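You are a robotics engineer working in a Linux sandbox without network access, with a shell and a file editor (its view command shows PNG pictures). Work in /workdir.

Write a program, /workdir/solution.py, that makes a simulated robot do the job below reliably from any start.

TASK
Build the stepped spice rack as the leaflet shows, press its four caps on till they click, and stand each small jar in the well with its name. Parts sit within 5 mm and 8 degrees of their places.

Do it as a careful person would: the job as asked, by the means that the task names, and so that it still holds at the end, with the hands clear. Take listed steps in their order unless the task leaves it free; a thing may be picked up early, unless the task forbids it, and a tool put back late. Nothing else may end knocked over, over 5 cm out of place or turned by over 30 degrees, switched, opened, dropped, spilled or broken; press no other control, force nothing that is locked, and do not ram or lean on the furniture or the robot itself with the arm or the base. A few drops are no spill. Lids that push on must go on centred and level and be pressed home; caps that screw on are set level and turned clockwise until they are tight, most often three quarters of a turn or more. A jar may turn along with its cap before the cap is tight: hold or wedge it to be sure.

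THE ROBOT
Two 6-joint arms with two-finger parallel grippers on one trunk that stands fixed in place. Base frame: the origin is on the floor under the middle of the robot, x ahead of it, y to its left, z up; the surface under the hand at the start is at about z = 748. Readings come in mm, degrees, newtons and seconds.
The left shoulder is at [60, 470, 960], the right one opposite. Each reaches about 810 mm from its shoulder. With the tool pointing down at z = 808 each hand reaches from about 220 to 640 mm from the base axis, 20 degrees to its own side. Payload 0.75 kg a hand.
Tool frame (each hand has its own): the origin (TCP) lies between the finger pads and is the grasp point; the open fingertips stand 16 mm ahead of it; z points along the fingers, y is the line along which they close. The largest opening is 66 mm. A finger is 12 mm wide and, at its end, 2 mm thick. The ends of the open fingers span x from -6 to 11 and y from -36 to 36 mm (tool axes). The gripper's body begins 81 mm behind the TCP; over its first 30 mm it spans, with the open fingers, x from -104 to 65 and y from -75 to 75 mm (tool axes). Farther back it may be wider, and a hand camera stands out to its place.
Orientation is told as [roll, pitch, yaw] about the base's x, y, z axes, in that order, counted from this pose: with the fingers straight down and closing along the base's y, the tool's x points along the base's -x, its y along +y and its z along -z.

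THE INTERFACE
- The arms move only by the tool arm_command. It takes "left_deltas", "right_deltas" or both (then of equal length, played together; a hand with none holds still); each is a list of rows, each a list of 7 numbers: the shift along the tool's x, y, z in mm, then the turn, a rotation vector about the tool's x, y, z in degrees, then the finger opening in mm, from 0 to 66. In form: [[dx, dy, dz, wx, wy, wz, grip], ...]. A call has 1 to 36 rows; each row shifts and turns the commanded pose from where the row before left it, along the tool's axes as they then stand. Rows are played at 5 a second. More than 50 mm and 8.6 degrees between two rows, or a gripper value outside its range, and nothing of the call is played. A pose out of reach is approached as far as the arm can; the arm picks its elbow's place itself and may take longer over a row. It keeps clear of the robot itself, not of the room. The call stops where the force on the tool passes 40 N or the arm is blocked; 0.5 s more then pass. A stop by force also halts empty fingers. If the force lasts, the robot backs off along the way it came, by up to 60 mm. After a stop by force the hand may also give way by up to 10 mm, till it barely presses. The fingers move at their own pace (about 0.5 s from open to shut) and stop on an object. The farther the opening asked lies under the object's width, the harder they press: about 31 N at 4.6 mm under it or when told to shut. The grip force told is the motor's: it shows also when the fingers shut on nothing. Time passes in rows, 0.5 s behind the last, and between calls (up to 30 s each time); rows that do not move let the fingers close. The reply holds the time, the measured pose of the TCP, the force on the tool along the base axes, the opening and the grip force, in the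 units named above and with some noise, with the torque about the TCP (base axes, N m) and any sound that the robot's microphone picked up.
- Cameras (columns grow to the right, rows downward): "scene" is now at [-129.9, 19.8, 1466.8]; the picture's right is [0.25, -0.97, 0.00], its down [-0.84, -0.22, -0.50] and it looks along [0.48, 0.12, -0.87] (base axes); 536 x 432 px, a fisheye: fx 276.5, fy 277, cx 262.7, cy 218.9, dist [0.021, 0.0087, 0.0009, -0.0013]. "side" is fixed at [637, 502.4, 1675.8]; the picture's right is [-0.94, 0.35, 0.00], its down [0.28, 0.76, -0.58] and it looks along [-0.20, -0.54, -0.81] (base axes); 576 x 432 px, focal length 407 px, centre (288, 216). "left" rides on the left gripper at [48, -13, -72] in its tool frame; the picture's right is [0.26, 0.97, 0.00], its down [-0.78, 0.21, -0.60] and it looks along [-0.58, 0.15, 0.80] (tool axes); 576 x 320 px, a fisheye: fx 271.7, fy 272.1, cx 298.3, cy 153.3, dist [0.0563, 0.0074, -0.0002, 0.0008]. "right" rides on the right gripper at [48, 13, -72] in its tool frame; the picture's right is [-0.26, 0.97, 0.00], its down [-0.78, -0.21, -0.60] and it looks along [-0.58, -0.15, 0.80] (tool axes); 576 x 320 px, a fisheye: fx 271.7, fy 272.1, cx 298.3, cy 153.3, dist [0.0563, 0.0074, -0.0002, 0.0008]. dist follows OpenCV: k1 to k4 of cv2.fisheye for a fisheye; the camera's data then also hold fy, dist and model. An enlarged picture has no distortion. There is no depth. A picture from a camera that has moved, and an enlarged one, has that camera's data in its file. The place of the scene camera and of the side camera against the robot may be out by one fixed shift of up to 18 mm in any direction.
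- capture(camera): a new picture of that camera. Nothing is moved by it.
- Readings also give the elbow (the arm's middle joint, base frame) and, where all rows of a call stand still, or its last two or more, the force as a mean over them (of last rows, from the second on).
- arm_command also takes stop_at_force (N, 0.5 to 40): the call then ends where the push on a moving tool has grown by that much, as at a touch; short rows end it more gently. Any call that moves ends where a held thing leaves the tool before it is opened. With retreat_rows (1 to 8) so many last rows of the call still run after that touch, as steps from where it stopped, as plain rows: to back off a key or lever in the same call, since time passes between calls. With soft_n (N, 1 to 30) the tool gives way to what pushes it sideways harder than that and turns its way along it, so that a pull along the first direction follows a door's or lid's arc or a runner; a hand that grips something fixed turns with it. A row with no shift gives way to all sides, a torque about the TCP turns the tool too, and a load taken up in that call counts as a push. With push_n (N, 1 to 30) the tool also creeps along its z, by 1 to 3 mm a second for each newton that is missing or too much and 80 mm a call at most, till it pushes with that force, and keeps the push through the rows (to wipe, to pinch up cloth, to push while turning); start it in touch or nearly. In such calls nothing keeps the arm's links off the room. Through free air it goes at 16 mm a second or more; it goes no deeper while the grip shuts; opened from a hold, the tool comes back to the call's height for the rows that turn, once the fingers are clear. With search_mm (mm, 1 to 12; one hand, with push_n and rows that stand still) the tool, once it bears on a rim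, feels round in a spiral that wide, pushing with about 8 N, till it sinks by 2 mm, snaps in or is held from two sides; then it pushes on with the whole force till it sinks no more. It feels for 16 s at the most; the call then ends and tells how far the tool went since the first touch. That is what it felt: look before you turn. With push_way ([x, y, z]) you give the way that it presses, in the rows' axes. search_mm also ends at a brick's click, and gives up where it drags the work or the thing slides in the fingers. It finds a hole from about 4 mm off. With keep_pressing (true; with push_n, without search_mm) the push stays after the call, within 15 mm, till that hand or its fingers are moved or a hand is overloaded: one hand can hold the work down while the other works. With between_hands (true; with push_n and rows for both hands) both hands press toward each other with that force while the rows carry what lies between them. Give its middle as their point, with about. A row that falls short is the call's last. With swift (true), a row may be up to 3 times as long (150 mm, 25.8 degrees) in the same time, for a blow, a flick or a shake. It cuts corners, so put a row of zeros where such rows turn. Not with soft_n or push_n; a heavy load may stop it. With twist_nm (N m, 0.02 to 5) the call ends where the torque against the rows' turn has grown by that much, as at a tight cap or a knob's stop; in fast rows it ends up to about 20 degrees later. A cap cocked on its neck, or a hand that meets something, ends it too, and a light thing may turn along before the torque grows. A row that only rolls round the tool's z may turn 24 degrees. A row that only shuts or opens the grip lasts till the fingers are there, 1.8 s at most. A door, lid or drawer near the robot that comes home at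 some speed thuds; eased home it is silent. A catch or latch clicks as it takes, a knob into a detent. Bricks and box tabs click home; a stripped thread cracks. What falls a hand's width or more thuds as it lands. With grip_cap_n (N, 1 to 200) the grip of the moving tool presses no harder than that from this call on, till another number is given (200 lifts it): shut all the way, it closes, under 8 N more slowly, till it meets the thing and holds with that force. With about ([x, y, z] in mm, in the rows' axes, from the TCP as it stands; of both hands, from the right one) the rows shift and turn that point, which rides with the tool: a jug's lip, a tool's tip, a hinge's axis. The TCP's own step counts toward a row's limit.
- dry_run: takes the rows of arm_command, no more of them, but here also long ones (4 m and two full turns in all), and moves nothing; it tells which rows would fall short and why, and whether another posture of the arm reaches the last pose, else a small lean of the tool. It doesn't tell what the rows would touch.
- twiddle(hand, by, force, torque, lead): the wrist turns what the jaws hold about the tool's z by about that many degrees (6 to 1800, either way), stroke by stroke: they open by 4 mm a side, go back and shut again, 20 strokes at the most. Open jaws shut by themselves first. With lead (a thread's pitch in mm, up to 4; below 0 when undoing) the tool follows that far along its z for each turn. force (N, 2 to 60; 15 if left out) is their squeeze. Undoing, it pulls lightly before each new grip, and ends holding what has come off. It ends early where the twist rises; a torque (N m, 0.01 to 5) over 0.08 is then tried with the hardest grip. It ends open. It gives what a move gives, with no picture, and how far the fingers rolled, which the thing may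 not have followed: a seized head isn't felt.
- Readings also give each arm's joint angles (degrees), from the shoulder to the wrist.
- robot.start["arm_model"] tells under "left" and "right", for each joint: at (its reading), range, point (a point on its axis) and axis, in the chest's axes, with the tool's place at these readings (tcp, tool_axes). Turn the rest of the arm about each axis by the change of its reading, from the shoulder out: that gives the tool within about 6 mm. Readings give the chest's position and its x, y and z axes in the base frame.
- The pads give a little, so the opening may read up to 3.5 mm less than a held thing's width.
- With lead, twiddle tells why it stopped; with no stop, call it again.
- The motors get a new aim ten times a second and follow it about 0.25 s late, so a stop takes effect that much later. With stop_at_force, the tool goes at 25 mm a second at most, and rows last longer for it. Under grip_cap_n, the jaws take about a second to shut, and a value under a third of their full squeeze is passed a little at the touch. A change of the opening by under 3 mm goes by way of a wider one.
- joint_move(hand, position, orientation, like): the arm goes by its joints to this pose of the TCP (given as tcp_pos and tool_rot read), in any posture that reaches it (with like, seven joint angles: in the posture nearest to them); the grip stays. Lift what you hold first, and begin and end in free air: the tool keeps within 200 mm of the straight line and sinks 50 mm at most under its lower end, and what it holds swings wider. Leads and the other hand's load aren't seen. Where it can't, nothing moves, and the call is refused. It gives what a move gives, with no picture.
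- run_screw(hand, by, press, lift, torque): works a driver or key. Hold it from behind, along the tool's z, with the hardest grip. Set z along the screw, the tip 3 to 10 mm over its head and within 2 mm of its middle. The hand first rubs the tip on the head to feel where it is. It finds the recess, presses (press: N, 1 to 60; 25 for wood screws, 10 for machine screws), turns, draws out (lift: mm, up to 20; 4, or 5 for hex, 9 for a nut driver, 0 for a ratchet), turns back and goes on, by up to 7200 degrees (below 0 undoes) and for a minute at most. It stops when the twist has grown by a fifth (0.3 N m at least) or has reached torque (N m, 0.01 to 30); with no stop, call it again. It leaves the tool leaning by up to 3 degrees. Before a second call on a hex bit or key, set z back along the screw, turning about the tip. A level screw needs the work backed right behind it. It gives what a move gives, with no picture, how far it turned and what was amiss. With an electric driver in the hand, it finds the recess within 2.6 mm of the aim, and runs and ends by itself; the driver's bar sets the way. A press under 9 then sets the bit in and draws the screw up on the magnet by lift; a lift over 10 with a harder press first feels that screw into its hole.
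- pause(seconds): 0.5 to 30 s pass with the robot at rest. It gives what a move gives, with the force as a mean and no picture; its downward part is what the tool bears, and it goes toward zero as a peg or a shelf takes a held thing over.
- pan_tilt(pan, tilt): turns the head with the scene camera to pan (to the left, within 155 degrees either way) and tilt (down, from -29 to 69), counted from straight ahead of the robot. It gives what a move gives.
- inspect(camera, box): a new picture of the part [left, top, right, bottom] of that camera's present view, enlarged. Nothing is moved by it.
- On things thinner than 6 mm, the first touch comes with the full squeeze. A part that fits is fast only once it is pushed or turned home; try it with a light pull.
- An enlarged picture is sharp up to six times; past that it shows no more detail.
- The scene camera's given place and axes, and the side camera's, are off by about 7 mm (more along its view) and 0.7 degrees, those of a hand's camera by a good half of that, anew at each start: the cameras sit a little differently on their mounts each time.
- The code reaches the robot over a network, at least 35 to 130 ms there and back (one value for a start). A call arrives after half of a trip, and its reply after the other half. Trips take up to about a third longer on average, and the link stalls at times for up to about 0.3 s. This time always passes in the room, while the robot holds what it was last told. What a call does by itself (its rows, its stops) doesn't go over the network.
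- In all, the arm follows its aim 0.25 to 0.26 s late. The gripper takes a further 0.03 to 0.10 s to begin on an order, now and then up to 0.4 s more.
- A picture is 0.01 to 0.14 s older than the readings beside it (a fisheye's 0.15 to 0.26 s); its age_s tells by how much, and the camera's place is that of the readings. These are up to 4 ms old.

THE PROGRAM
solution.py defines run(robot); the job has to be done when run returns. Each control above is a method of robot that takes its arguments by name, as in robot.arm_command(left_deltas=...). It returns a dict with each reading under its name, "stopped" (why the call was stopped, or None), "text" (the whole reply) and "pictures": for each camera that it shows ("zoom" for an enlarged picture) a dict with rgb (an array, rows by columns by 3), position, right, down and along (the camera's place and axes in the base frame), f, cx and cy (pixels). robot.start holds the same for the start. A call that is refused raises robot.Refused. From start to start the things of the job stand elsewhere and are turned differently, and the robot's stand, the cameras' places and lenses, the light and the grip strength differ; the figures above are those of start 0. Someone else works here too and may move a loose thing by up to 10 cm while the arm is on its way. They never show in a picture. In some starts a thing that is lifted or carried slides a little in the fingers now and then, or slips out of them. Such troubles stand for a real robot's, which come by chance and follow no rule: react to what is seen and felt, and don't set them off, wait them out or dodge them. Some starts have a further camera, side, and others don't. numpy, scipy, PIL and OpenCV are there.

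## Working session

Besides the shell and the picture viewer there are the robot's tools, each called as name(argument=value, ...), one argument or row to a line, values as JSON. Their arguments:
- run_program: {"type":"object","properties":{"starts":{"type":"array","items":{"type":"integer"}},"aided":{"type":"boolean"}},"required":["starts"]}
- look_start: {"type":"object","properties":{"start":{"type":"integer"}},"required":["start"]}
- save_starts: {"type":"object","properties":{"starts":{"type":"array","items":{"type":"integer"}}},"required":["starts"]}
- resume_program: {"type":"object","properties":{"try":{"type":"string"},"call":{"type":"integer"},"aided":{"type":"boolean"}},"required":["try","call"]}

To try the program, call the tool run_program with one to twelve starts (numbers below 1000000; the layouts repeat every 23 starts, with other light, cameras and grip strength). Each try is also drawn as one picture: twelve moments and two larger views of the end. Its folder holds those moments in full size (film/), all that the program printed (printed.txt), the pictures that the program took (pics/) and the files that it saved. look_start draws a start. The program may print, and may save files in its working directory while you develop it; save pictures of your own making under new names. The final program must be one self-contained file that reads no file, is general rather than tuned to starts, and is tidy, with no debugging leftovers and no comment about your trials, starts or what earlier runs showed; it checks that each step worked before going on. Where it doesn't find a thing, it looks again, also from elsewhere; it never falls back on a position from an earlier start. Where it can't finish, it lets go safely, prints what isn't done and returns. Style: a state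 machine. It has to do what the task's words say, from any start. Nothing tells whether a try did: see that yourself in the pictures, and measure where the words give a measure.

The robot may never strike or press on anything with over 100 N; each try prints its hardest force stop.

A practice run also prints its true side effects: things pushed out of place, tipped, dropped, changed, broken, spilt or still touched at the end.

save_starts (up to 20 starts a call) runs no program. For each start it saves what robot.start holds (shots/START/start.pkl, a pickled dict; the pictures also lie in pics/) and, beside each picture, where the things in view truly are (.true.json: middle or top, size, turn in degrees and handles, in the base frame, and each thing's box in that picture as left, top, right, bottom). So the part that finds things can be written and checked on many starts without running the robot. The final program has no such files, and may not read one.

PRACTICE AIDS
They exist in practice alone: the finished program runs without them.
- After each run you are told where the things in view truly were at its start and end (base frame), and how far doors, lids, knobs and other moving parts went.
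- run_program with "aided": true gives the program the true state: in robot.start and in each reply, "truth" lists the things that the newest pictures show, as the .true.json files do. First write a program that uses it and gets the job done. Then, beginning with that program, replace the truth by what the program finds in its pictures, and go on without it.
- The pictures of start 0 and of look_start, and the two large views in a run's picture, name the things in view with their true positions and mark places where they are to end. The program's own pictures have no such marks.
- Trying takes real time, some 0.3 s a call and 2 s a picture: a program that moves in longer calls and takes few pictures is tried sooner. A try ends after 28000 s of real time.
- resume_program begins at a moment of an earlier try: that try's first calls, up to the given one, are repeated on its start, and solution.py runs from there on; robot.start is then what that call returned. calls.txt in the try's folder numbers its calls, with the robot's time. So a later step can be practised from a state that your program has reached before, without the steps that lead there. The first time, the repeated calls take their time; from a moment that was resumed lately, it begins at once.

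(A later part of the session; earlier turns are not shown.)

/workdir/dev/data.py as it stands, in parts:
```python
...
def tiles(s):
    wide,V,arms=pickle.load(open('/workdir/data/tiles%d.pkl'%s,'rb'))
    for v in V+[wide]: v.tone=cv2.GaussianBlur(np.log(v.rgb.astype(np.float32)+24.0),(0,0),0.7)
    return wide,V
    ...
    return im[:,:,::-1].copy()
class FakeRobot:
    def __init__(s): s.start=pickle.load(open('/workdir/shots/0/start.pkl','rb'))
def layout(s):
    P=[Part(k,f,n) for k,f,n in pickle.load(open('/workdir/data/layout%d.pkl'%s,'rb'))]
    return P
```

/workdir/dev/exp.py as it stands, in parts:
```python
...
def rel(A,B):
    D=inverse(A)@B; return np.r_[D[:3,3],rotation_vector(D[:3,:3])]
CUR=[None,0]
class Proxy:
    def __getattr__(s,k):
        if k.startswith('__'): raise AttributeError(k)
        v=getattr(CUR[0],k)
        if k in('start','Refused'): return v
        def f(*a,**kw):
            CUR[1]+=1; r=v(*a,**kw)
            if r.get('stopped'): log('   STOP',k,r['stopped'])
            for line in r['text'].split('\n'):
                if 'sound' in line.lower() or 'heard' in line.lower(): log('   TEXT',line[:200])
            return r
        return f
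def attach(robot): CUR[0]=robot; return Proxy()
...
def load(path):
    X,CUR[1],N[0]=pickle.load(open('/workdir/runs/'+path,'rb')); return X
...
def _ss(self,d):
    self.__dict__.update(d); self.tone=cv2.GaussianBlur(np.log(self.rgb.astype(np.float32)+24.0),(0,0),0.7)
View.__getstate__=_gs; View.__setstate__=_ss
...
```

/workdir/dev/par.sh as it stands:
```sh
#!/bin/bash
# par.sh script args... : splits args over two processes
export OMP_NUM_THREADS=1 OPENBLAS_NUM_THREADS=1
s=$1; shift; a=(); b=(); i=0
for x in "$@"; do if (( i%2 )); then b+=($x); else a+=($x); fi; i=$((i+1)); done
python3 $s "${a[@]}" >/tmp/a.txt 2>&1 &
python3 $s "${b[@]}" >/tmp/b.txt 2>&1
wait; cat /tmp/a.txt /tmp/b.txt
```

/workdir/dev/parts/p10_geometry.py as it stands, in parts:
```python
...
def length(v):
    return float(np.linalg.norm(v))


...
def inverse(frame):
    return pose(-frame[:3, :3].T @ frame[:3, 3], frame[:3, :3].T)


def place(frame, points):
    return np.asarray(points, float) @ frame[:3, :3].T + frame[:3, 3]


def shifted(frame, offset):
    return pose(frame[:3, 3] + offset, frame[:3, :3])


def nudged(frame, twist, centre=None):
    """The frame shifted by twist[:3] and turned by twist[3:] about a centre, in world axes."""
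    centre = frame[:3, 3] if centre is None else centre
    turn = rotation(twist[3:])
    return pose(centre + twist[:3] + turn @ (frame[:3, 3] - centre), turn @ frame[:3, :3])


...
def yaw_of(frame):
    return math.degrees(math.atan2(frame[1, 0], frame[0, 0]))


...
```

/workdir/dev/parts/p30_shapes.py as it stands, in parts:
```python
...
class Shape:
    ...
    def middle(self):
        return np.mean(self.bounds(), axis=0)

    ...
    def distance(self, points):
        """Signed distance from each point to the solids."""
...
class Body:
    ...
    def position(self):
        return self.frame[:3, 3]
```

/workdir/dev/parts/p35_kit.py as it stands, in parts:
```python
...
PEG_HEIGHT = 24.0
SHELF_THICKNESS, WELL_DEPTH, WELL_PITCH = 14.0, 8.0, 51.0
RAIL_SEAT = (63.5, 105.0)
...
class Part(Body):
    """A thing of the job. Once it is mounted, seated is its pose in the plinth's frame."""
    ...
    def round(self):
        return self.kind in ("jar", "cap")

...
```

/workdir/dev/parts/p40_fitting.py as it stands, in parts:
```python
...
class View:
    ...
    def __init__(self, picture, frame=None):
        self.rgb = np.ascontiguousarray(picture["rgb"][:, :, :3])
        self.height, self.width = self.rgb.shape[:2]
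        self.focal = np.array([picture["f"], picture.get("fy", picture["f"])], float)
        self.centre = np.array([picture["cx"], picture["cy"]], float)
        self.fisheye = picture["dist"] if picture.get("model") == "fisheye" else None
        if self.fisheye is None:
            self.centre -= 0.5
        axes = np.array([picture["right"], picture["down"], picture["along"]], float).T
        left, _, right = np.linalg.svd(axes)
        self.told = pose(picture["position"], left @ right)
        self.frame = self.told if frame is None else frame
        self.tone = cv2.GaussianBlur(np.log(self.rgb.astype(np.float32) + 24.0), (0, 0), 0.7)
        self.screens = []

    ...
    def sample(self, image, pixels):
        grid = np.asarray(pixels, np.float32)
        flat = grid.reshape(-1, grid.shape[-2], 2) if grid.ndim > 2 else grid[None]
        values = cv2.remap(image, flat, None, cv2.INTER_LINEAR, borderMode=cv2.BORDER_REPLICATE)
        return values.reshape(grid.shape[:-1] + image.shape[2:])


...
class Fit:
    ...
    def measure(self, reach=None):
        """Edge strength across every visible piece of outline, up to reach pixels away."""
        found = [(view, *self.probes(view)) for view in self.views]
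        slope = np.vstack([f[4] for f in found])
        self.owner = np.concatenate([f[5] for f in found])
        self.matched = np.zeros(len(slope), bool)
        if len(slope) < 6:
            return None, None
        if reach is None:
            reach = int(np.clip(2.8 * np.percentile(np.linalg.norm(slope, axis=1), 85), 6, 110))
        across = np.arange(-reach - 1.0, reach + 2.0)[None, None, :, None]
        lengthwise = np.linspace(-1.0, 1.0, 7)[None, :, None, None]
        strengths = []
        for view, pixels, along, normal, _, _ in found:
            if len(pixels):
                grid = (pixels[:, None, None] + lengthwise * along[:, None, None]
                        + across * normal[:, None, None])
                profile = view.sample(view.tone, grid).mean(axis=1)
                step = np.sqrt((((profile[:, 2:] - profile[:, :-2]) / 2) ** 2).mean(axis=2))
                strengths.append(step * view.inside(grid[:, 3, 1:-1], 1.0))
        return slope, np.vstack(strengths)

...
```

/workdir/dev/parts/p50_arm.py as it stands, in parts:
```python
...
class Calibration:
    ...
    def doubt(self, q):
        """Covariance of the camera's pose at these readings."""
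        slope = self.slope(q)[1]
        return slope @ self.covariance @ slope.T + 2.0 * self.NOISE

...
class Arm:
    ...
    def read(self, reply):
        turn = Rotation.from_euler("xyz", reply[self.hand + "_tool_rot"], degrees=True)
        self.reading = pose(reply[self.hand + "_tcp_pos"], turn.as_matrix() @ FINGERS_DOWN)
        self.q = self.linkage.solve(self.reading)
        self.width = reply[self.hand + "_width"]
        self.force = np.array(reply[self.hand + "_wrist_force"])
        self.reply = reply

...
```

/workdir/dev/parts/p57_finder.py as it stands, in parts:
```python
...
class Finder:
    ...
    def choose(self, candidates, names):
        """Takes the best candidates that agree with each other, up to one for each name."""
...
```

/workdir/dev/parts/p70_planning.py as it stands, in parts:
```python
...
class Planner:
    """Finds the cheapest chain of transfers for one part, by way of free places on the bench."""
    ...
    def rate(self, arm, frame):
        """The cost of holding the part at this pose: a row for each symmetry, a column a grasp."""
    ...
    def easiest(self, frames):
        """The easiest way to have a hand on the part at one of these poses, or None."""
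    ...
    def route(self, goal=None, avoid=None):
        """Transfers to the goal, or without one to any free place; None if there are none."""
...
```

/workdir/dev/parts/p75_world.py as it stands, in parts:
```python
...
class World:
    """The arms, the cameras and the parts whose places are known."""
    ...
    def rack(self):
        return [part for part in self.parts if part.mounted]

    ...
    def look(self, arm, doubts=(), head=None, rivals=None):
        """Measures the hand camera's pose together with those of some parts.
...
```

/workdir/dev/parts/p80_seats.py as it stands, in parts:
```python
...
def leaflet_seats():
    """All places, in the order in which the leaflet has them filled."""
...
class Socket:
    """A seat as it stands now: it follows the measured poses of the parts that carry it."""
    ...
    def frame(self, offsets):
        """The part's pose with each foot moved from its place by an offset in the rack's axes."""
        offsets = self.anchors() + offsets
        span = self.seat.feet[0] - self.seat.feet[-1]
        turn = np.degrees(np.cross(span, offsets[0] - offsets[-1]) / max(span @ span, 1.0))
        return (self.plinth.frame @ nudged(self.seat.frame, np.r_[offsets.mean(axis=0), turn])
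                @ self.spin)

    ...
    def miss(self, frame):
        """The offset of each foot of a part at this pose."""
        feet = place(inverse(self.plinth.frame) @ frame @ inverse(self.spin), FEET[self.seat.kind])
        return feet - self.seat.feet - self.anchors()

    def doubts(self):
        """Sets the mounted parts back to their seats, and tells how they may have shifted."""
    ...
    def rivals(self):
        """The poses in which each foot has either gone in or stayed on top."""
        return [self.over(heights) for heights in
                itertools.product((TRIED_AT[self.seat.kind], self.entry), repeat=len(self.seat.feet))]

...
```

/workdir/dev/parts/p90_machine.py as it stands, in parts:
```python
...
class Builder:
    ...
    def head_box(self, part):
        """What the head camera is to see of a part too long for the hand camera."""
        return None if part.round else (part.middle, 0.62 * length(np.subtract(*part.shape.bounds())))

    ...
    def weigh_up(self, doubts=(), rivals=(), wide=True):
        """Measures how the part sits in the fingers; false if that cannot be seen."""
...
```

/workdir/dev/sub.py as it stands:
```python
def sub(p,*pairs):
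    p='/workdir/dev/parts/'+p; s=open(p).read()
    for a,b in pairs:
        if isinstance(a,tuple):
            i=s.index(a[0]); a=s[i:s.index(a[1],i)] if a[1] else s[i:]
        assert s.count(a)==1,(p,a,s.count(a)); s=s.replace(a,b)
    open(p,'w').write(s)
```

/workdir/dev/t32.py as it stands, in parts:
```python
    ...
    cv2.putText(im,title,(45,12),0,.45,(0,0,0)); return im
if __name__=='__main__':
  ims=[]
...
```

```bash
cd /workdir/dev; cat parts/p57_finder.py; sed -n 1,100p parts/p55_plan.py
```

```text
# ----------------------------------------------------------------------------------------------
# Finding and naming the parts
# ----------------------------------------------------------------------------------------------

BENCH_LOW, BENCH_HIGH = np.array([200.0, -680.0]), np.array([850.0, 680.0])
TABLE_LOW, TABLE_HIGH = np.array([-200.0, -610.0]), np.array([380.0, 610.0])
PALETTE = {"salt": (203, 199, 209), "paprika": (134, 37, 31), "dill": (80, 113, 53),
           "turmeric": (196, 160, 31), "pepper": (39, 36, 36), "cinnamon": (91, 54, 35),
           "poppy": (65, 91, 129), "curry": (183, 100, 29), "sumac": (85, 42, 75),
           "rose": (205, 133, 152)}
WELLS = {"light shelf": ("salt", "paprika", "dill", "turmeric", "pepper"),
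         "dark shelf": ("cinnamon", "poppy", "curry", "sumac", "rose")}
STOCK = {"plinth": ["plinth"], "leaflet": ["leaflet"], "shelf": list(WELLS), "rail": ["rail"],
         "side": ["side"] * 2, "jar": list(PALETTE), "cap": ["cap"] * 4}


def disc(radius, count=40):
    """Points spread evenly over a disc in the x-y plane."""
    number = np.arange(count) + 0.5
    return radius * np.sqrt(number / count)[:, None] * np.c_[np.cos(2.4 * number),
                                                             np.sin(2.4 * number), 0.0 * number]


def colour_at(views, points, bodies, percentile=50):
    """The median colour of the points in the view that sees most of them, or None."""
    seen, view = max(((v.sees(points, bodies, -1.0), v) for v in views), key=lambda s: s[0].sum())
    if seen.sum() < 4:
        return None
    return np.percentile(view.sample(view.rgb, view.project(points[seen])), percentile, axis=0)


def colour_gap(colour, expected):
    """Squared difference of hue and, more leniently, of brightness; about 1 for a fair match."""
    gap = np.log((np.asarray(colour) + 12.0) / (np.asarray(expected) + 12.0))
    return ((gap - gap.mean()) ** 2).sum() / 0.15**2 + gap.mean() ** 2 / 0.45**2


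def resting_poses(kind):
    """The ways in which a part may rest at x = y = 0 on the board."""
    def turned(rest, first, last, step):
        return [flat_pose(0, 0, BOARD_TOP, yaw) @ rest for yaw in np.arange(first, last, step)]

    def on_side(radius, height):
        return pose((-height / 2, 0, radius), rotation((0, 90, 0)))

    upright = np.eye(4)
    if kind == "shelf":
        return [rest for roll in (-9, 0, 9)
                for rest in turned(pose((0, 0, -abs(roll) / 3), rotation((0, roll, 0))), 0, 180, 3)]
    if kind == "rail":
        return turned(upright, 0, 180, 2)
    if kind == "jar":
        return turned(upright, 0, 1, 1) + turned(on_side(JAR_RADIUS, JAR_HEIGHT), 0, 360, 7.5)
    if kind == "cap":
        return turned(upright, 0, 1, 1) + turned(on_side(CAP_RADIUS, CAP_HEIGHT), 0, 360, 30)
    if kind == "side":
        return turned(upright, 0, 360, 4)
    return turned(upright, -30, 30, 1.5)


def level_under(board, point):
    """Height of the board or the table at a point."""
    inside = (np.abs(place(inverse(board.frame), point)[..., :2]) < BOARD_HALF).all(axis=-1)
    return np.where(inside, BOARD_TOP, TABLE_TOP)


def find_board(views):
    """Finds the board and the plinth, and sets the views' camera right by their known sizes."""
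    plan, found = Plan(views, BENCH_LOW, BENCH_HIGH), []
    for kind, yaws in (("plinth", np.arange(-15, 16, 1.5)), ("board", np.arange(-8, 8.1, 0.5))):
        rises = [found[0].position[2]] if found else BOARD_TOP + np.arange(-18.0, 31.0, 6.0)
        rests = [flat_pose(0, 0, z, yaw) for z in rises for yaw in yaws]
        found.append(Part(kind, plan.search(SHAPES[kind], rests, (330, -220), (720, 220), 1,
                                            pieces=80)[0]))
    for thing in found + views:
        thing.frame = shifted(thing.frame, (0, 0, BOARD_TOP - rises[0]))
    unknowns = [Unknown(views, spread(6.0, 0.6))]
    unknowns += [Unknown(part, spread((5, 5, 0), (0, 0, 0.7))) for part in found]
    fit = Fit(views, found, unknowns).run(4000)
    return found[1] if min(fit.support(part)[0] for part in found) > 0.4 else None


def label_contrast(view, frame, parts):
    """How much brighter the middle of the plinth's face toward -x is than the rest, or None."""
    middle, ends = (place(frame, [(-88.5, way * y, z) for y in ys for way in (1, -1)
                                  for z in (4, 7, 10, 13, 16)])
                    for ys in (range(2, 46, 4), range(60, 150, 10)))
    label, plain = colour_at([view], middle, parts, 70), colour_at([view], ends, parts)
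    height = length(np.subtract(*view.project(place(frame, [(-88, 0, 0), (-88, 0, PLINTH_HEIGHT)]))))
    if label is None or plain is None or height < 10.0:
        return None
    return math.log((label[1] + 2.0) / (plain[1] + 2.0))


class Finder:
    """Looks for parts that are not yet known, in pictures taken from one place."""

    ENOUGH = {"plinth": 0.65, "leaflet": 0.45, "side": 0.62, "shelf": 0.7, "rail": 0.65,
              "jar": 0.55, "cap": 0.5}

    def __init__(self, views, known, witnesses=(), low=BENCH_LOW, high=BENCH_HIGH):
        self.views = list(views) + [view for view in witnesses if view not in views]
        self.known = list(known)
        self.board = next(part for part in known if part.kind == "board")
        self.low = np.maximum(low, self.board.position[:2] + TABLE_LOW)
        self.high = np.minimum(high, self.board.position[:2] + TABLE_HIGH)
        self.plan = Plan(views, self.low - 160.0, self.high + 160.0)
        for part in known:
            if part is not self.board:
                self.cover(part)

    def cover(self, part):
        """Small and printed parts are blanked out, lest their edges be taken for another part."""
        self.plan.cover(part, wholly=part.kind in ("leaflet", "shelf", "jar", "cap"))

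    def seeing(self, part):
        corners = place(part.frame, np.vstack(part.shape.corners()))
        return [view for view in self.views if view.inside(view.project(corners), -20.0).any()
                and length(part.middle - view.position) < 2.0 * view.focal[0]]

    def settle(self, part):
        """Fits a part's pose to the pictures; tells how well its outline is borne out."""
        views = self.seeing(part)
        if not views:
            return 0.0
        if part.kind == "shelf":
            along_ray = np.r_[10.0 * unit(part.middle - self.plan.eye), 0.0, 0.0, 0.0]
            scatter = np.c_[own_spread(part.frame, 3.0, (1.5, 5.0, 1.0)), along_ray]
        elif part.kind == "rail":
            scatter = own_spread(part.frame, (2.5, 10.0, 0.5), (0.0, 0.0, 1.2))
        else:
            scatter = part.doubt((2.5, 2.5, 0.5), (0.0, 0.0, 6.0 if part.round else 1.2))[1]
        fit = Fit(views, [part], [Unknown(part, scatter, part.middle)], self.known)
        share, count = fit.run(0 if part.round else 300).support()
        if part.kind == "shelf" and share > 0.5:
            self.bring_to_rest(part)
            fit = Fit(views, [part], [Unknown(part, scatter[:, :6] / 2, part.middle)], self.known)
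            share, count = fit.run(0).support()
        return share * count / (count + 3.0)

    def bring_to_rest(self, part):
        """Slides a part along the line of sight until it touches the board or the table."""
        ray = (part.middle - self.plan.eye) / (self.plan.eye[2] - part.middle[2])
        for _ in range(3):
            points = place(part.frame, box_points(*part.shape.bounds(), 7.0))
            gap = np.percentile(points[:, 2] - level_under(self.board, points), 1.0)
            part.frame = shifted(part.frame, 0.8 * gap * ray)

    def colour(self, part, points, hidden_by_itself=True):
        bodies = self.known + [part] * hidden_by_itself
        return colour_at(self.views, place(part.frame, points), bodies)

    def facing(self, part, radius, heights):
        """Points on the wall of a round part that face the camera."""
        eye = place(inverse(part.frame), self.plan.eye)
        angles = math.atan2(eye[1], eye[0]) + np.linspace(-0.6, 0.6, 5)
        return np.array([(radius * math.cos(a), radius * math.sin(a), z)
                         for a in angles for z in heights])

    def misfits(self, part):
        """For each name that the part might have, how badly its colours fit; 1 is fair."""
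        if part.kind == "cap":
            colour = self.colour(part, self.facing(part, CAP_RADIUS, (4, 7, 10, 13)))
            return {} if colour is None else {"cap": colour_gap(np.maximum(colour, 28), (28,) * 3)}
        if part.kind == "jar":
            gain, glare = (0.36, 6.0) if part.upright else (0.45, 20.0)
            seen = [(self.colour(part, self.facing(part, 19.0, range(8, 45, 8))), gain, glare)]
            if part.upright:
                seen.append((self.colour(part, disc(15.0) + (0, 0, JAR_HEIGHT)), 1.0, 0.0))
            seen = [entry for entry in seen if entry[0] is not None]
            return {name: np.mean([colour_gap(colour, gain * np.array(tint) + glare)
                                   for colour, gain, glare in seen])
                    for name, tint in PALETTE.items() if seen}
        if part.kind == "shelf":
            return self.read_wells(part)
        return {part.kind: 0.0}

    def read_wells(self, shelf):
        """Tells the shelves apart by their labels, and turns the first name to the left."""
        colours = [self.colour(shelf, disc(12.0) + (0, well * WELL_PITCH, SHELF_THICKNESS))
                   for well in range(2, -3, -1)]
        seen = [well for well, colour in enumerate(colours) if colour is not None]
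        if len(seen) < 3:
            return {}
        found = np.array([colours[well] for well in seen])
        found = (found - found.mean(axis=1, keepdims=True) * 0.6)
        options = []
        for (name, wells), way in itertools.product(WELLS.items(), (1, -1)):
            printed = np.array([PALETTE[spice] for spice in wells[::way]], float)[seen]
            printed = (printed - printed.mean(axis=1, keepdims=True) * 0.6)
            likeness = unit((found - found.mean(axis=0)).ravel()) @ unit(
                (printed - printed.mean(axis=0)).ravel())
            options.append((likeness, name, way))
        likeness, name, way = max(options)
        shelf.note = np.round(sorted(o[0] for o in options)[2:], 2)
        if way < 0:
            shelf.frame = shelf.frame @ flat_pose(0, 0, 0, 180)
        return {name: (1.0 - likeness) / 0.15}

    def candidates(self, kind, count):
        """Parts of a kind wherever the edges suggest one, on the board or on the table."""
        low = self.low + (kind == "leaflet") * np.array([2 * BOARD_HALF[0], 0.0])
        pitch, pieces = (3.0, 24) if kind in ("jar", "cap") else (4.0, 50)
        frames = self.plan.search(SHAPES[kind], resting_poses(kind), low, self.high, count, pitch,
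                                  pieces)
        return [part for frame in frames for part in self.levels(kind, frame)]

    def levels(self, kind, frame):
        """The parts, on the board or on the table, that look like one at this pose."""
        lowest = place(frame, np.vstack(SHAPES[kind].corners()))[:, 2].min()
        if kind == "cap" and lean_of(frame) > 30.0:
            yield from self.levels(kind, flat_pose(*place(frame, SHAPES[kind].middle)[:2], lowest, 0))
        ray = (frame[:3, 3] - self.plan.eye) / (self.plan.eye[2] - frame[2, 3])
        for level in (BOARD_TOP, TABLE_TOP):
            rise = level - (lowest if kind != "shelf" else frame[2, 3])
            part = Part(kind, shifted(frame, -rise * ray))
            if level in level_under(self.board, part.middle + disc(8.0, 8)):
                yield part

    def merit(self, part, names):
        share = self.settle(part) - 0.6 * max(0.7 - self.plan.open_share(part), 0.0)
        if share < 0.35 or any(part.overlaps(other) for other in self.known):
            return 0.0
        part.misfits = self.misfits(part)
        misfit = min([value for name, value in part.misfits.items() if name in names], default=50)
        part.why = share, misfit
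        unlikely = part.kind == "cap" and not part.upright
        return share - 0.05 * max(misfit - 1.5, 0.0) - 0.1 * unlikely

    def choose(self, candidates, names):
        """Takes the best candidates that agree with each other, up to one for each name."""
        found, rated = [], [(self.merit(part, names), part) for part in candidates]
        while rated and len(found) < len(names):
            merit, part = max(rated, key=lambda entry: entry[0])
            part.merit = merit  # DEV
            if merit < self.ENOUGH[part.kind]:
                break
            found.append(part)
            self.known.append(part)
            self.cover(part)
            rated = [(self.merit(other, names) if length(other.middle - part.middle) < 130.0
                      else merit, other) for merit, other in rated
                     if merit > 0.0 and other is not part]
        self.rest = sorted(rated, key=lambda e: -e[0])[:2]  # DEV
        if found:
            costs = [[part.misfits.get(name, 50.0) for name in names] for part in found]
            for row, column in zip(*linear_sum_assignment(np.sqrt(costs))):
                found[row].name = names[column]
        return found

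    def find(self, kind, names):
        return self.choose(self.candidates(kind, 12 + 5 * len(names)), names)
# ----------------------------------------------------------------------------------------------
# Searching pictures for a shape that may be anywhere
# ----------------------------------------------------------------------------------------------

class Plan:
    """The edges in pictures taken from one place, redrawn as a map at the board's level."""

    STEP, TURNS, CELL = 1.5, 8, 60
    HIDDEN = 0.3

    def __init__(self, views, low, high):
        self.views, self.eye, self.low = views, views[0].position, np.array(low, float)
        xs, ys = (np.arange(a, b, self.STEP) for a, b in zip(low, high))
        grid = np.stack(np.broadcast_arrays(xs[:, None], ys, BOARD_TOP), axis=-1)
        slopes, best = np.zeros((2, len(xs), len(ys), 3), np.float32), np.full(grid.shape[:2], 3.0)
        for view in views:
            pixels = view.project(grid)
            inset = np.minimum(pixels, (view.width - 1, view.height - 1) - pixels).min(axis=2)
            tone, better = view.sample(view.tone, pixels), inset > best
            for axis in (0, 1):
                slopes[axis][better] = cv2.Scharr(tone, -1, axis, 1 - axis, scale=1 / 32)[better]
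            best = np.maximum(best, inset)
        power = [((slopes[0] * math.cos(a) + slopes[1] * math.sin(a)) ** 2).mean(axis=2)
                 for a in np.arange(self.TURNS) * math.pi / self.TURNS]
        self.edges = np.zeros((self.TURNS, len(xs), len(ys)), np.float32)
        for turn, edges in enumerate(self.edges):
            clear = np.sqrt(np.maximum(power[turn] - power[turn - self.TURNS // 2], 0.0))
            clear = np.maximum(clear - 0.7 * cv2.blur(clear, (9, 9)), 0.0)
            edges[:] = cv2.dilate(clear / (clear + 0.015), np.ones((3, 3)))
        self.veil = np.where(best > 3.0, -np.inf, np.inf).astype(np.float32)
        for body, margin in views[0].screens:
            self.cover(body, margin)

    def spots(self, points):
        """Map cells on which the points fall, and by how much their height magnifies them."""
        scale = (self.eye[2] - BOARD_TOP) / np.maximum(self.eye[2] - points[:, 2:], 5.0)
        return (self.eye[:2] + (points[:, :2] - self.eye[:2]) * scale - self.low) / self.STEP, scale

    def cover(self, body, margin=1.5, wholly=False):
        """Notes below which height a known body hides things, or blanks its place out wholly."""
        for corners in body.shape.corners():
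            points = place(body.frame, corners)
            hull = ConvexHull(points).equations
            (top, left), (bottom, right) = (np.clip(end(self.spots(points)[0], axis=0) + pad, 0,
                                                    self.veil.shape).astype(int)
                                            for end, pad in ((np.min, -3), (np.max, 4)))
            cells = np.mgrid[top:bottom, left:right].transpose(1, 2, 0) * self.STEP + self.low
            rays = np.concatenate([cells, np.full_like(cells[..., :1], BOARD_TOP)], -1) - self.eye
            rate = rays @ hull[:, :3].T + 1e-9
            share = (margin - hull[:, :3] @ self.eye - hull[:, 3]) / rate
            enter = np.where(rate < 0.0, share, -np.inf).max(axis=2)
            hit = enter < np.where(rate > 0.0, share, np.inf).min(axis=2)
            veil = self.veil[top:bottom, left:right]
            veil[hit] = np.inf if wholly else np.maximum(veil, self.eye[2] + enter * rays[..., 2])[hit]

    def open_share(self, body):
        """How much of a body's outline is neither hidden nor blanked out."""
        points = self.outline(body.shape, body.frame, 60)[0]
        cells = np.clip(np.rint(self.spots(points)[0]), 0, np.array(self.veil.shape) - 1).astype(int)
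        return float((self.veil[cells[:, 0], cells[:, 1]] < points[:, 2] - 4.0).mean())

    def outline(self, shape, frame, pieces):
        """Middles and ends of the pieces of outline that face the camera."""
        eye = place(inverse(frame), self.eye)
        extent = length(np.subtract(*shape.bounds()))
        points, halves = shape.outline(eye, length(eye), 3.0 * extent / pieces)
        seen = ~shape.blocks(eye, points, -0.25)
        return place(frame, points[seen]), place(frame, (points + halves)[seen])

    def scores(self, shape, frame, offsets, pieces):
        """The mean edge strength under the outline, with the frame moved by each pair of offsets."""
        points, ends = self.outline(shape, frame, pieces)
        spots, scale = self.spots(points)
        along = self.spots(ends)[0] - spots
        turn = np.rint(np.arctan2(along[:, 0], -along[:, 1]) * self.TURNS / math.pi).astype(int)
        rows, columns = (np.clip(np.rint(spots[:, [axis]] + scale * offsets[axis] / self.STEP), 0,
                                 self.veil.shape[axis] - 1).astype(int) for axis in (0, 1))
        cells = rows[:, :, None] * self.veil.shape[1] + columns[:, None, :]
        found = self.edges.take(cells + (turn % self.TURNS * self.veil.size)[:, None, None])
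        found[self.veil.take(cells) > np.float32(points[:, 2, None, None] - 4.0)] = self.HIDDEN
        return found.mean(axis=0)

    def search(self, shape, rests, low, high, count, pitch=3.0, pieces=40):
        """The likeliest poses between low and high, of those that rests give at x = y = 0."""
        ticks = [np.arange(a, b, pitch) for a, b in zip(low, high)]
        found = []
        for xs, ys in itertools.product(*(np.array_split(t, math.ceil(len(t) / self.CELL))
                                          for t in ticks)):
            middle = np.array([xs.mean(), ys.mean(), 0.0])
            offsets = xs - middle[0], ys - middle[1]
            scores = np.array([self.scores(shape, shifted(rest, middle), offsets, pieces)
                               for rest in rests])
            top = scores.max(axis=0)
            for i, j in zip(*np.nonzero(top >= cv2.dilate(top, np.ones((5, 5))))):
                found.append((top[i, j], rests[scores[:, i, j].argmax()], (xs[i], ys[j], 0.0)))
        found.sort(key=lambda entry: -entry[0])
        return [shifted(rest, offset) for _, rest, offset in found[:count]]
```

```bash
cd /workdir/dev; python3 - <<'E'
from sub import sub
sub('p35_kit.py',("14.0, 8.0, 51.0","14.0, 7.0, 51.0"))
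E
cat > t24.py <<'E'
from data import *
import sys,time
R=FakeRobot(); W=World(R); arms=W.arms
for arg in sys.argv[1:]:
    s,*d=map(int,arg.split(',')); P=layout(s)+[W.stand]; pl=[p for p in P if p.kind=='plinth'][0]; out=[]; t0=time.time()
    if d: pl.frame=shifted(pl.frame,(*d,0))
    for seat in leaflet_seats():
        name=seat.name; G=pl.frame@seat.frame; C=[p for p in P if p.name==name and not p.mounted]
        if not C: P.append(Part('cap',G)); P[-1].seated=G; continue
        rs=[(Planner(arms,p,[o for o in P if o is not p]).route(G),p) for p in sorted(C,key=lambda p:length(p.position-G[:3,3]))[:2]]
        ok=[(r,p) for r,p in rs if r]
        if ok:
            r,p=min(ok,key=lambda e:e[0][0].cost); c=r[0].cost-5*len(r)
            if c>3.5 or len(r)>2 or (len(r)>1 and not p.round): out.append('%s %s%.0f'%(name[:4],''.join(t.arm.hand[0] for t in r),c))
        else:
            p=rs[0][1]; pp=Planner(arms,p,[o for o in P if o is not p]); a=min(pp.rate(a,p.frame).min() for a in arms); b=min(pp.rate(a,G).min() for a in arms)
            out.append('%s FAIL(%.0f,%.0f)'%(name[:4],a,b))
        p.frame=G; p.seated=G
    print(arg,'(%d,%d,%d)'%(*pl.position[:2],yaw_of(pl.frame)),', '.join(out),flush=True)
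E
time ./par.sh t24.py $(seq 0 22) | sort -n
```

```text
                                            ^^^^^^^^^^^^^
                                            ^^^^^^^^^^^^^
                     ~~~~~^^^
                     ~~~~~^^^
                 ~~~~~~~~^^^^^^^
                 ~~~~~~~~^^^^^^^
    R=FakeRobot(); W=World(R); arms=W.arms
    R=FakeRobot(); W=World(R); arms=W.arms
    self.robot = Listener(robot)
    self.robot = Listener(robot)
    self.start, self.Refused = robot.start, robot.Refused
    self.start, self.Refused = robot.start, robot.Refused
  File "/workdir/dev/parts/p50_arm.py", line 13, in __init__
  File "/workdir/dev/parts/p50_arm.py", line 13, in __init__
  File "/workdir/dev/parts/p75_world.py", line 48, in __init__
  File "/workdir/dev/parts/p75_world.py", line 48, in __init__
  File "/workdir/dev/t24.py", line 3, in <module>
  File "/workdir/dev/t24.py", line 3, in <module>
AttributeError: 'FakeRobot' object has no attribute 'Refused'
AttributeError: 'FakeRobot' object has no attribute 'Refused'
Traceback (most recent call last):
Traceback (most recent call last):
real	0m1.439s
user	0m1.860s
sys	0m0.279s
```

```bash
cd /workdir/dev; sed -i "s/^class FakeRobot:/class FakeRobot:\n    Refused=KeyError/" data.py; time ./par.sh t24.py $(seq 0 22) | sort -n | cut -c1-250
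```

```text
0 (550,-60,0) ligh l5, dark ll11, cap r5, cap r7, rail lr7, cinn r8
1 (514,78,0) cap l4, cap FAIL(inf,0), cap FAIL(inf,0), curr r5
2 (550,40,0) dark l6, rail l6, cinn rl4, papr r6
3 (553,-26,-1) dark l12, cap r9, cap rr5, rail lr10, popp r7, pepp rr8, dill r4
4 (500,90,0) side r4, cap FAIL(inf,0), cap rl7, cap FAIL(inf,0), dill r9, papr l4
5 (550,40,0) dark l6, rail l6, rose rr9, papr r6
6 (500,90,0) side r4, cap FAIL(inf,0), popp rl8
7 (550,-60,0) ligh l5, dark ll11, cap FAIL(inf,0), rail lr7, cinn r5, dill r4
8 (550,40,0) dark l6, cap FAIL(inf,0), cap FAIL(inf,0), rail l6, papr r6
9 (551,-6,1) dark l10, cap rl10, rail l7, salt r7
10 (543,-62,0) ligh l4, dark l9, cap r4, cap rr4, cap rl8, cap FAIL(inf,0), rail lr5
11 (544,90,0) side rr2, cinn l5
12 (618,96,-174) ligh FAIL(0,inf), dark ll3, cap FAIL(1,inf), cap l8, popp r4, pepp rl5, turm FAIL(0,inf), dill FAIL(0,inf), papr FAIL(0,inf), salt FAIL(0,inf)
13 (500,-10,0) dark l4, cap rr5, cap FAIL(inf,0), popp r7
14 (591,95,0) side rr5, dark ll7, cap l5, cap FAIL(inf,0), rail FAIL(0,inf), rose r12, dill r9, salt rl4
15 (490,99,175) cap FAIL(inf,0), suma r7, turm rrl11, dill l5, papr FAIL(0,inf)
16 (600,40,0) side rr3, dark FAIL(0,inf), cap FAIL(inf,0), rail FAIL(0,inf), suma r4, cinn rl8, dill r5
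17 (505,-2,-1) cinn rl6
18 (500,90,0) side r4, cap l9, cap rl7
19 (606,76,-2) side rr5, dark FAIL(0,10), cap r6, cap FAIL(inf,0), rail FAIL(0,inf), suma rl4, cinn l9, dill r8, salt rl6
20 (500,-10,0) ligh l6, cap rr5, cap rl7
21 (552,37,0) dark ll4, cap rl11, rail l7, curr rl6, cinn rl5, papr r6, salt l6
22 (550,40,0) dark l9, rail l6, papr r6
real	1m23.952s
user	2m5.712s
sys	0m25.067s
```

```bash
cd /workdir/dev; cat > t34.py <<'E'
from data import *
R=FakeRobot(); W=World(R); arms=W.arms
for s in range(23):
    P=layout(s)+[W.stand]; pl=[p for p in P if p.kind=='plinth'][0]
    caps=[p for p in P if p.kind=='cap']
    keep=[p for p in P if p.kind not in('side','shelf')]
    o=[]
    for c in caps:
        pp=Planner(arms,c,[q for q in keep if q is not c]); a=min(pp.rate(a,c.frame).min() for a in arms)
        if a>4 or not c.upright:
            near=sorted((q.shape.distance(place(inverse(q.frame),[c.middle]))[0]-9,q.name,q.upright) for q in keep if q is not c and q.kind!='board')[:3]
            o.append('%s up%d %.1f %s'%(c.middle.round(),c.upright,a,[(round(d),n[:5],int(u)) for d,n,u in near if d<40]))
    print(s,len(caps),' | '.join(o))
E
python3 t34.py
```

```text
0 3 [ 424. -110.  769.] up0 0.0 [(29, 'plint', 1)]
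1 4 [ 359. -387.  757.] up0 inf [(-14, 'rose', 1), (20, 'cap', 0)] | [ 384. -417.  757.] up0 inf [(-2, 'rose', 1), (20, 'cap', 0)]
2 2 
3 2 [ 510. -511.  757.] up0 0.0 [] | [ 551. -316.  769.] up0 0.0 []
4 4 [ 532. -372.  757.] up0 0.0 [] | [796. 157. 757.] up0 inf [(26, 'cap', 0)] | [825. 195. 757.] up0 inf [(28, 'cap', 0), (33, 'leafl', 1)]
5 2 
6 4 [ 527. -358.  757.] up0 inf [(1, 'cinna', 0)]
7 4 [ 673. -488.  757.] up0 inf []
8 4 [ 489. -445.  757.] up0 inf [(-9, 'salt', 1), (11, 'cap', 0), (32, 'rose', 1)] | [ 461. -436.  757.] up0 inf [(-15, 'salt', 1), (11, 'cap', 0), (34, 'curry', 1)]
9 3 [ 568. -257.  769.] up0 1.0 [(38, 'cinna', 1), (39, 'poppy', 1)]
10 4 [ 318. -336.  757.] up1 inf [] | [ 459. -496.  769.] up0 0.0 [(40, 'cinna', 1)] | [ 380. -479.  769.] up0 0.3 [(33, 'dill', 1)]
11 4 
12 4 
13 3 [ 355. -426.  769.] up0 0.1 [(40, 'curry', 1)] | [ 700. -324.  757.] up0 inf [(10, 'sumac', 1), (40, 'rose', 1)]
14 4 [ 556. -336.  757.] up1 inf [(36, 'sumac', 1)]
15 3 [ 607. -350.  757.] up0 inf [(15, 'papri', 1), (19, 'salt', 1)]
16 4 [ 743. -315.  757.] up1 inf []
17 2 
18 3 [ 425. -186.  769.] up0 0.0 []
19 4 [ 355. -322.  757.] up1 inf [] | [ 416. -125.  769.] up0 2.6 [(18, 'rose', 1)]
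20 3 [ 341. -437.  769.] up0 0.2 [] | [ 492. -496.  757.] up0 0.0 []
21 3 [ 297. -439.  757.] up0 4.8 [(2, 'dill', 1)]
22 4 
```

```bash
cd /workdir/dev; cat > t35.py <<'E'
from data import *
import sys,time
R=FakeRobot(); W=World(R); arms=W.arms
for arg in sys.argv[1:]:
    s,*d=map(int,arg.split(',')); P=[p for p in layout(s) if p.kind in('board','plinth','leaflet')]+[W.stand]; pl=[p for p in P if p.kind=='plinth'][0]; out=[]; t0=time.time()
    d=(d+[0,0,0])[:3]; pl.frame=nudged(pl.frame,np.array([d[0],d[1],0,0,0,d[2]]))
    for seat in leaflet_seats():
        p=Part(seat.kind,pl.frame@seat.frame); t=Planner(arms,p,P).easiest([p.frame]); P.append(p)
        if not t or t.cost>2.5: out.append('%s %s'%(seat.name[:4],'%s%.0f'%(t.arm.hand[0],t.cost) if t else 'FAIL'))
    print(arg,'(%d,%d,%d)'%(*pl.position[:2],yaw_of(pl.frame)),'%.1fs'%(time.time()-t0),', '.join(out),flush=True)
E
./par.sh t35.py 12,-44 12,-56 12,-40,-20 12,-40,20 12,-44,0,-15 12,-44,0,15 15 15,-20 15,-44 15,-30,-30 15,0,-40 14,-44 16,-44 19,-44 19,-30,30 0,-30 0,-44 0,-30,30 22,-30 3,-44| sort -n
```

```text
0,-30 (520,-60,0) 2.2s 
0,-30,30 (520,-30,0) 2.0s 
0,-44 (506,-60,0) 2.1s 
3,-44 (509,-26,-1) 2.2s 
12,-40,-20 (578,76,-174) 1.9s ligh l6, cap FAIL, turm l10, dill FAIL, papr FAIL, salt FAIL
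12,-40,20 (578,116,-174) 2.2s ligh l4, cap FAIL, turm l6, dill FAIL, papr FAIL, salt FAIL
12,-44 (574,96,-174) 1.8s ligh l5, cap FAIL, turm l6, dill FAIL, papr FAIL, salt FAIL
12,-44,0,-15 (574,96,171) 1.8s ligh FAIL, cap r3, cap l4, pepp l6, turm FAIL, dill FAIL, papr FAIL, salt r5
12,-44,0,15 (574,96,-159) 2.0s cap FAIL, dill FAIL, papr FAIL, salt FAIL
12,-56 (562,96,-174) 2.1s ligh l3, cap r10, turm l4, dill FAIL, papr FAIL, salt FAIL
14,-44 (547,95,0) 3.1s rail l3
15 (490,99,175) 1.9s papr FAIL
15,-20 (470,99,175) 2.3s papr l4
15,-30,-30 (460,69,175) 2.5s papr r4
15,-44 (446,99,175) 2.3s 
15,0,-40 (490,59,175) 2.4s turm l4, dill l10, papr r5
16,-44 (556,40,0) 2.0s dark l3, rail l6
19,-30,30 (576,106,-2) 1.8s side r3, dark l3, rail FAIL
19,-44 (562,76,-2) 2.3s dark l3, rail l8
22,-30 (520,40,0) 2.0s 
```

```bash
cd /workdir/runs/024_start18; ls | grep -v fit0 | tr '\n' ' '; ls pics | sed -n '70,90p' | tr '\n' ' '; sed -n '95,99p' calls.txt | cut -c1-300; du -sh /workdir/runs; df -h /workdir | tail -1; cat /workdir/dev/raw.py | head -30; cat /workdir/dev/lib.py
```

```text
calls.txt ckpt_111.pkl ckpt_134.pkl ckpt_163.pkl ckpt_177.pkl ckpt_194.pkl ckpt_200.pkl ckpt_216.pkl ckpt_223.pkl ckpt_237.pkl ckpt_253.pkl ckpt_259.pkl ckpt_275.pkl ckpt_281.pkl ckpt_323.pkl ckpt_45.pkl ckpt_67.pkl ckpt_90.pkl film film.png log.txt pics printed.txt records.pkl solution.py 070_zoom.png 076_left.json 076_left.png 077_zoom.json 077_zoom.png 082_left.json 082_left.png 083_zoom.json 083_zoom.png 087_right.json 087_right.png 088_zoom.json 088_zoom.png 090_right.json 090_right.png 096_right.json 096_right.png 097_zoom.json 097_zoom.png 102_right.json 102_right.png 95 231.5 s capture
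96 232.7 s arm_command
97 234.1 s arm_command
98 235.6 s arm_command
99 236.1 s capture
1.7G	/workdir/runs
/dev/vda        252G  4.3G   77G   6% /
import sys,pickle,time; sys.path.insert(0,'/workdir/dev')
from lib import *
def rpy(R): return Rotation.from_matrix(R@FINGERS_DOWN).as_euler('xyz',degrees=True).tolist()
def read(r,h): return pose(r[h+'_tcp_pos'],Rotation.from_euler('xyz',r[h+'_tool_rot'],degrees=True).as_matrix()@FINGERS_DOWN)
LK={'left':Linkage([60,470,960],True),'right':Linkage([60,-470,960],False)}
class Raw:
    def __init__(s,robot): s.r=robot; s.cmd={}; s.log=[]; s.grip={'left':66,'right':66}; s.last=robot.start
    def rec(s,kind,h,r,**k):
        s.log.append(dict(kind=kind,h=h,r=r,cmd={a:b.copy() for a,b in s.cmd.items()},**k)); 
        if 'left_tcp_pos' in r: s.last=r
        return r
    def jm(s,h,T):
        r=s.r.joint_move(hand=h,position=T[:3,3].tolist(),orientation=rpy(T[:3,:3])); s.cmd[h]=T.copy(); return s.rec('jm',h,r)
    def go(s,h,T,step=40,still=0,grip=None,**k):
        if grip is not None: s.grip[h]=grip
        A=s.cmd[h]; tw=twist_between(A,T); n=max(1,int(np.ceil(max(length(tw[:3])/step,length(tw[3:])/8))))
        rows=[];P=A
        for i in range(1,n+1):
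            N=nudged(A,tw*i/n); D=inverse(P)@N; rows.append([*D[:3,3],*rotation_vector(D[:3,:3]),s.grip[h]]); P=N
        rows+=[[0]*6+[s.grip[h]]]*still
        r=s.r.arm_command(**{h+'_deltas':[[float(x) for x in w] for w in rows]},**k); s.cmd[h]=T.copy(); 
        if r['stopped']: print('STOP',r['stopped'])
        return s.rec('go',h,r,n=n)
    def cap(s,c,**k): return s.rec('cap',c,s.r.capture(camera=c),state=s.last,**k)
    def zoom(s,c,box,**k): return s.rec('zoom',c,s.r.inspect(camera=c,box=[int(b) for b in box]),state=s.last,**k)
    def zoom_at(s,c,p,X,w,**k):
        d=np.array(X)-p['position']; x,y,z=d@p['right'],d@p['down'],d@p['along']
        rr=np.hypot(x,y); th=np.arctan2(rr,z); th=th*(1+p['dist'][0]*th**2+p['dist'][1]*th**4)
        u,v=p['cx']+p['f']*th*x/rr,p['cy']+p['f']*th*y/rr
        H,W=p['rgb'].shape[:2]
"""dev: all parts in one namespace"""
import glob as _g, os as _o
for _f in sorted(_g.glob('/workdir/dev/parts/p*.py')):
    exec(compile(open(_f).read(), _f, 'exec'), globals())
```

```bash
cd /workdir/dev; python3 - <<'E'
s=open('exp.py').read()
s=s.replace("""            if r.get('stopped'): log""","""            if not isinstance(CUR[0],Replay):
                with open('replies.pkl','ab') as o: pickle.dump((CUR[1],k,kw,{**r,'pictures':{c:{a:b for a,b in p.items() if a!='rgb'} for c,p in r.get('pictures',{}).items()}}),o)
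            if r.get('stopped'): log""")
s=s.replace("class Proxy:","""class Replay:
    '''offline robot: plays back the replies of a run (or only its pictures)'''
    Refused=KeyError
    def __init__(s,run):
        s.dir='/workdir/runs/'+run; s.R={}; s.start=None
        try:
            o=open(s.dir+'/replies.pkl','rb')
            while True: n,k,kw,r=pickle.load(o); s.R[n]=k,r
        except (EOFError,FileNotFoundError): pass
    def __getattr__(s,k):
        import glob,json
        def f(**kw):
            n=CUR[1]; k0,r=s.R.get(n,(k,{'text':'','pictures':{}}))
            assert k0==k,(n,k0,k)
            for p in glob.glob(s.dir+'/pics/%03d_*.png'%n):
                c=p[:-4].split('_')[-1]
                if c not in r['pictures']:
                    j=json.load(open(p[:-4]+'.json')); r['pictures'][c]=j
                r['pictures'][c]['rgb']=cv2.imread(p)[:,:,::-1]
            return r
        return f
def replay(run,call):
    import sys
    os.chdir('/workdir/v'); LOGFILE[0]=sys.stdout; attach(Replay(run)); World.PICTURE_DELAY=0
    return load('%s/ckpt_%d.pkl'%(run,call))
class Proxy:""")
open('exp.py','w').write(s)
E
cat ../runs/024_start18/pics/087_right.json | tr -d '\n ' | cut -c1-500; echo; ls ../runs/024_start0/pics | grep png | awk -F_ '$1>150 && $1<215' | tr '\n' ' '; ls ../runs/024_start0 | grep ckpt | tr '\n' ' '
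```

```text
{"position":[352.9,53.5,934.6],"right":[0.9656,-0.2597,-0.008],"down":[-0.1669,-0.6435,0.7471],"along":[-0.1992,-0.72,-0.6647],"f":271.7,"cx":298.3,"cy":153.3,"fy":272.1,"dist":[0.0563,0.0074,-0.0002,0.0008],"model":"fisheye","age_s":0.183}

151_left.png 156_left.png 157_zoom.png 162_left.png 164_left.png 165_zoom.png 167_left.png 172_left.png 173_zoom.png 178_left.png 179_zoom.png 185_left.png 186_zoom.png 188_left.png 190_left.png 194_left.png 198_left.png 200_left.png 204_left.png 206_left.png 209_left.png 211_left.png ckpt_100.pkl ckpt_121.pkl ckpt_136.pkl ckpt_157.pkl ckpt_186.pkl ckpt_195.pkl ckpt_211.pkl ckpt_220.pkl ckpt_236.pkl ckpt_245.pkl ckpt_259.pkl ckpt_287.pkl ckpt_296.pkl ckpt_308.pkl ckpt_337.pkl ckpt_346.pkl ckpt_355.pkl ckpt_364.pkl ckpt_373.pkl ckpt_49.pkl ckpt_78.pkl 
```

```bash
cd /workdir/runs/024_start18; grep -cE "capture|inspect" calls.txt; ls pics | grep -c png; paste <(grep -E "capture|inspect" calls.txt | cut -d' ' -f1,4) <(ls pics | grep png) | sed -n '1,3p;28,42p' | tr '\t\n' ' ;'
```

```text
126
130
4 capture 000_left.png;5 inspect 000_right.png;6 inspect 000_scene.png;49 inspect 052_right.png;51 capture 055_right.png;55 capture 057_right.png;56 inspect 061_left.png;60 capture 062_zoom.png;61 inspect 065_left.png;66 capture 069_left.png;67 inspect 070_zoom.png;70 capture 076_left.png;71 inspect 077_zoom.png;73 capture 082_left.png;78 capture 083_zoom.png;79 inspect 087_right.png;83 capture 088_zoom.png;84 inspect 090_right.png;
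```

```bash
cd /workdir/dev; python3 - <<'E'
s=open('exp.py').read()
s=s.replace("""        try:
            o=open""","""        import glob
        ns=[int(l.split()[0]) for l in open(s.dir+'/calls.txt') if 'capture' in l or 'inspect' in l]
        ps=sorted(glob.glob(s.dir+'/pics/*.png'),key=lambda p:int(p.split('/')[-1].split('_')[0])); s.P=dict(zip(ns[::-1],ps[::-1]))
        try:
            o=open""")
s=s.replace("for p in glob.glob(s.dir+'/pics/%03d_*.png'%n):","for p in [s.P[n]] if n in s.P else []:")
open('exp.py','w').write(s)
from sub import sub
sub('p40_fitting.py',
("self.tone = cv2.GaussianBlur(np.log(self.rgb.astype(np.float32) + 24.0), (0, 0), 0.7)","self.tone = cv2.GaussianBlur(self.rgb.astype(np.float32) + 24.0, (0, 0), 0.7)"),
("""                step = np.sqrt((((profile[:, 2:] - profile[:, :-2]) / 2) ** 2).mean(axis=2))
""","""                window = np.ones((1, 7))
                level = np.sqrt(cv2.dilate(profile, window) * cv2.erode(profile, window))[:, 1:-1]
                step = np.sqrt((((profile[:, 2:] - profile[:, :-2]) / level / 2) ** 2).mean(axis=2))
"""))
sub('p55_plan.py',("view.sample(view.tone, pixels), inset > best","np.log(view.sample(view.tone, pixels)), inset > best"))
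for f in('exp.py','data.py'):
    s=open(f).read(); s=s.replace("np.log(self.rgb.astype(np.float32)+24.0)","self.rgb.astype(np.float32)+24.0").replace("np.log(v.rgb.astype(np.float32)+24.0)","v.rgb.astype(np.float32)+24.0"); open(f,'w').write(s)
E
cat > t36.py <<'E'
from exp import *
import sys
# replays the looks of one fetch+insert by pictures only
def nextpic(hand):
    R=CUR[0]
    while not (CUR[1]+1 in R.P and R.P[CUR[1]+1].endswith(hand+'.png')): CUR[1]+=1
def one(run,call):
    B,name=replay(run,call); W=B.world; B.choose(); arm,part=B.arm,B.part; part.frame=B.transfer.start
    for w in (0,1):
        nextpic(arm.hand); arm.width=B.transfer.grasp.width+16
        W.look(arm,[part.doubt((3,3,.7),(0,0,5*part.round))],B.head_box(part) if w==0 else None)
    arm.held=part; arm.grasp=inverse(part.frame)@arm.tool; arm.width=B.transfer.grasp.width-1.5; g0=arm.grasp.copy()
    spin=inverse(W.one('plinth').frame@B.seat.frame)@B.transfer.end; S=B.socket=Socket(B.seat,W.rack(),spin)
    for w in (0,1):
        nextpic(arm.hand); B.weigh_up(S.doubts(),S.rivals() if w else ()); print('   miss',S.miss(part.frame),'moved in tool',rel(np.eye(4),inverse(arm.grasp))[:3]-inverse(g0)[:3,3])
    return B
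if __name__=='__main__':
  for a in sys.argv[1:]:
    r,c=a.split(','); one('024_start'+r,int(c))
E
python3 t36.py 0,157 0,195 0,259 22,151 2>&1 | cut -c1-210; ls ../runs/024_start22 | grep ckpt | tr '\n' ' '
```

```text
Traceback (most recent call last):
  File "/workdir/dev/t36.py", line 19, in <module>
    r,c=a.split(','); one('024_start'+r,int(c))
                      ~~~^^^^^^^^^^^^^^^^^^^^^^
  File "/workdir/dev/t36.py", line 8, in one
    B,name=replay(run,call); W=B.world; B.choose(); arm,part=B.arm,B.part; part.frame=B.transfer.start
           ~~~~~~^^^^^^^^^^
  File "/workdir/dev/exp.py", line 44, in replay
    return load('%s/ckpt_%d.pkl'%(run,call))
  File "/workdir/dev/exp.py", line 62, in load
    X,CUR[1],N[0]=pickle.load(open('/workdir/runs/'+path,'rb')); return X
                  ~~~~~~~~~~~^^^^^^^^^^^^^^^^^^^^^^^^^^^^^^^^^^
AttributeError: Can't get attribute 'Refused' on <module '__main__' from '/workdir/dev/t36.py'>
ckpt_114.pkl ckpt_135.pkl ckpt_149.pkl ckpt_167.pkl ckpt_172.pkl ckpt_175.pkl ckpt_188.pkl ckpt_204.pkl ckpt_210.pkl ckpt_224.pkl ckpt_242.pkl ckpt_248.pkl ckpt_264.pkl ckpt_270.pkl ckpt_300.pkl ckpt_316.pkl ckpt_332.pkl ckpt_346.pkl ckpt_378.pkl ckpt_387.pkl ckpt_403.pkl ckpt_417.pkl ckpt_434.pkl ckpt_449.pkl ckpt_463.pkl ckpt_479.pkl ckpt_48.pkl ckpt_497.pkl ckpt_513.pkl ckpt_529.pkl ckpt_557.pkl ckpt_573.pkl ckpt_70.pkl ckpt_93.pkl 
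```

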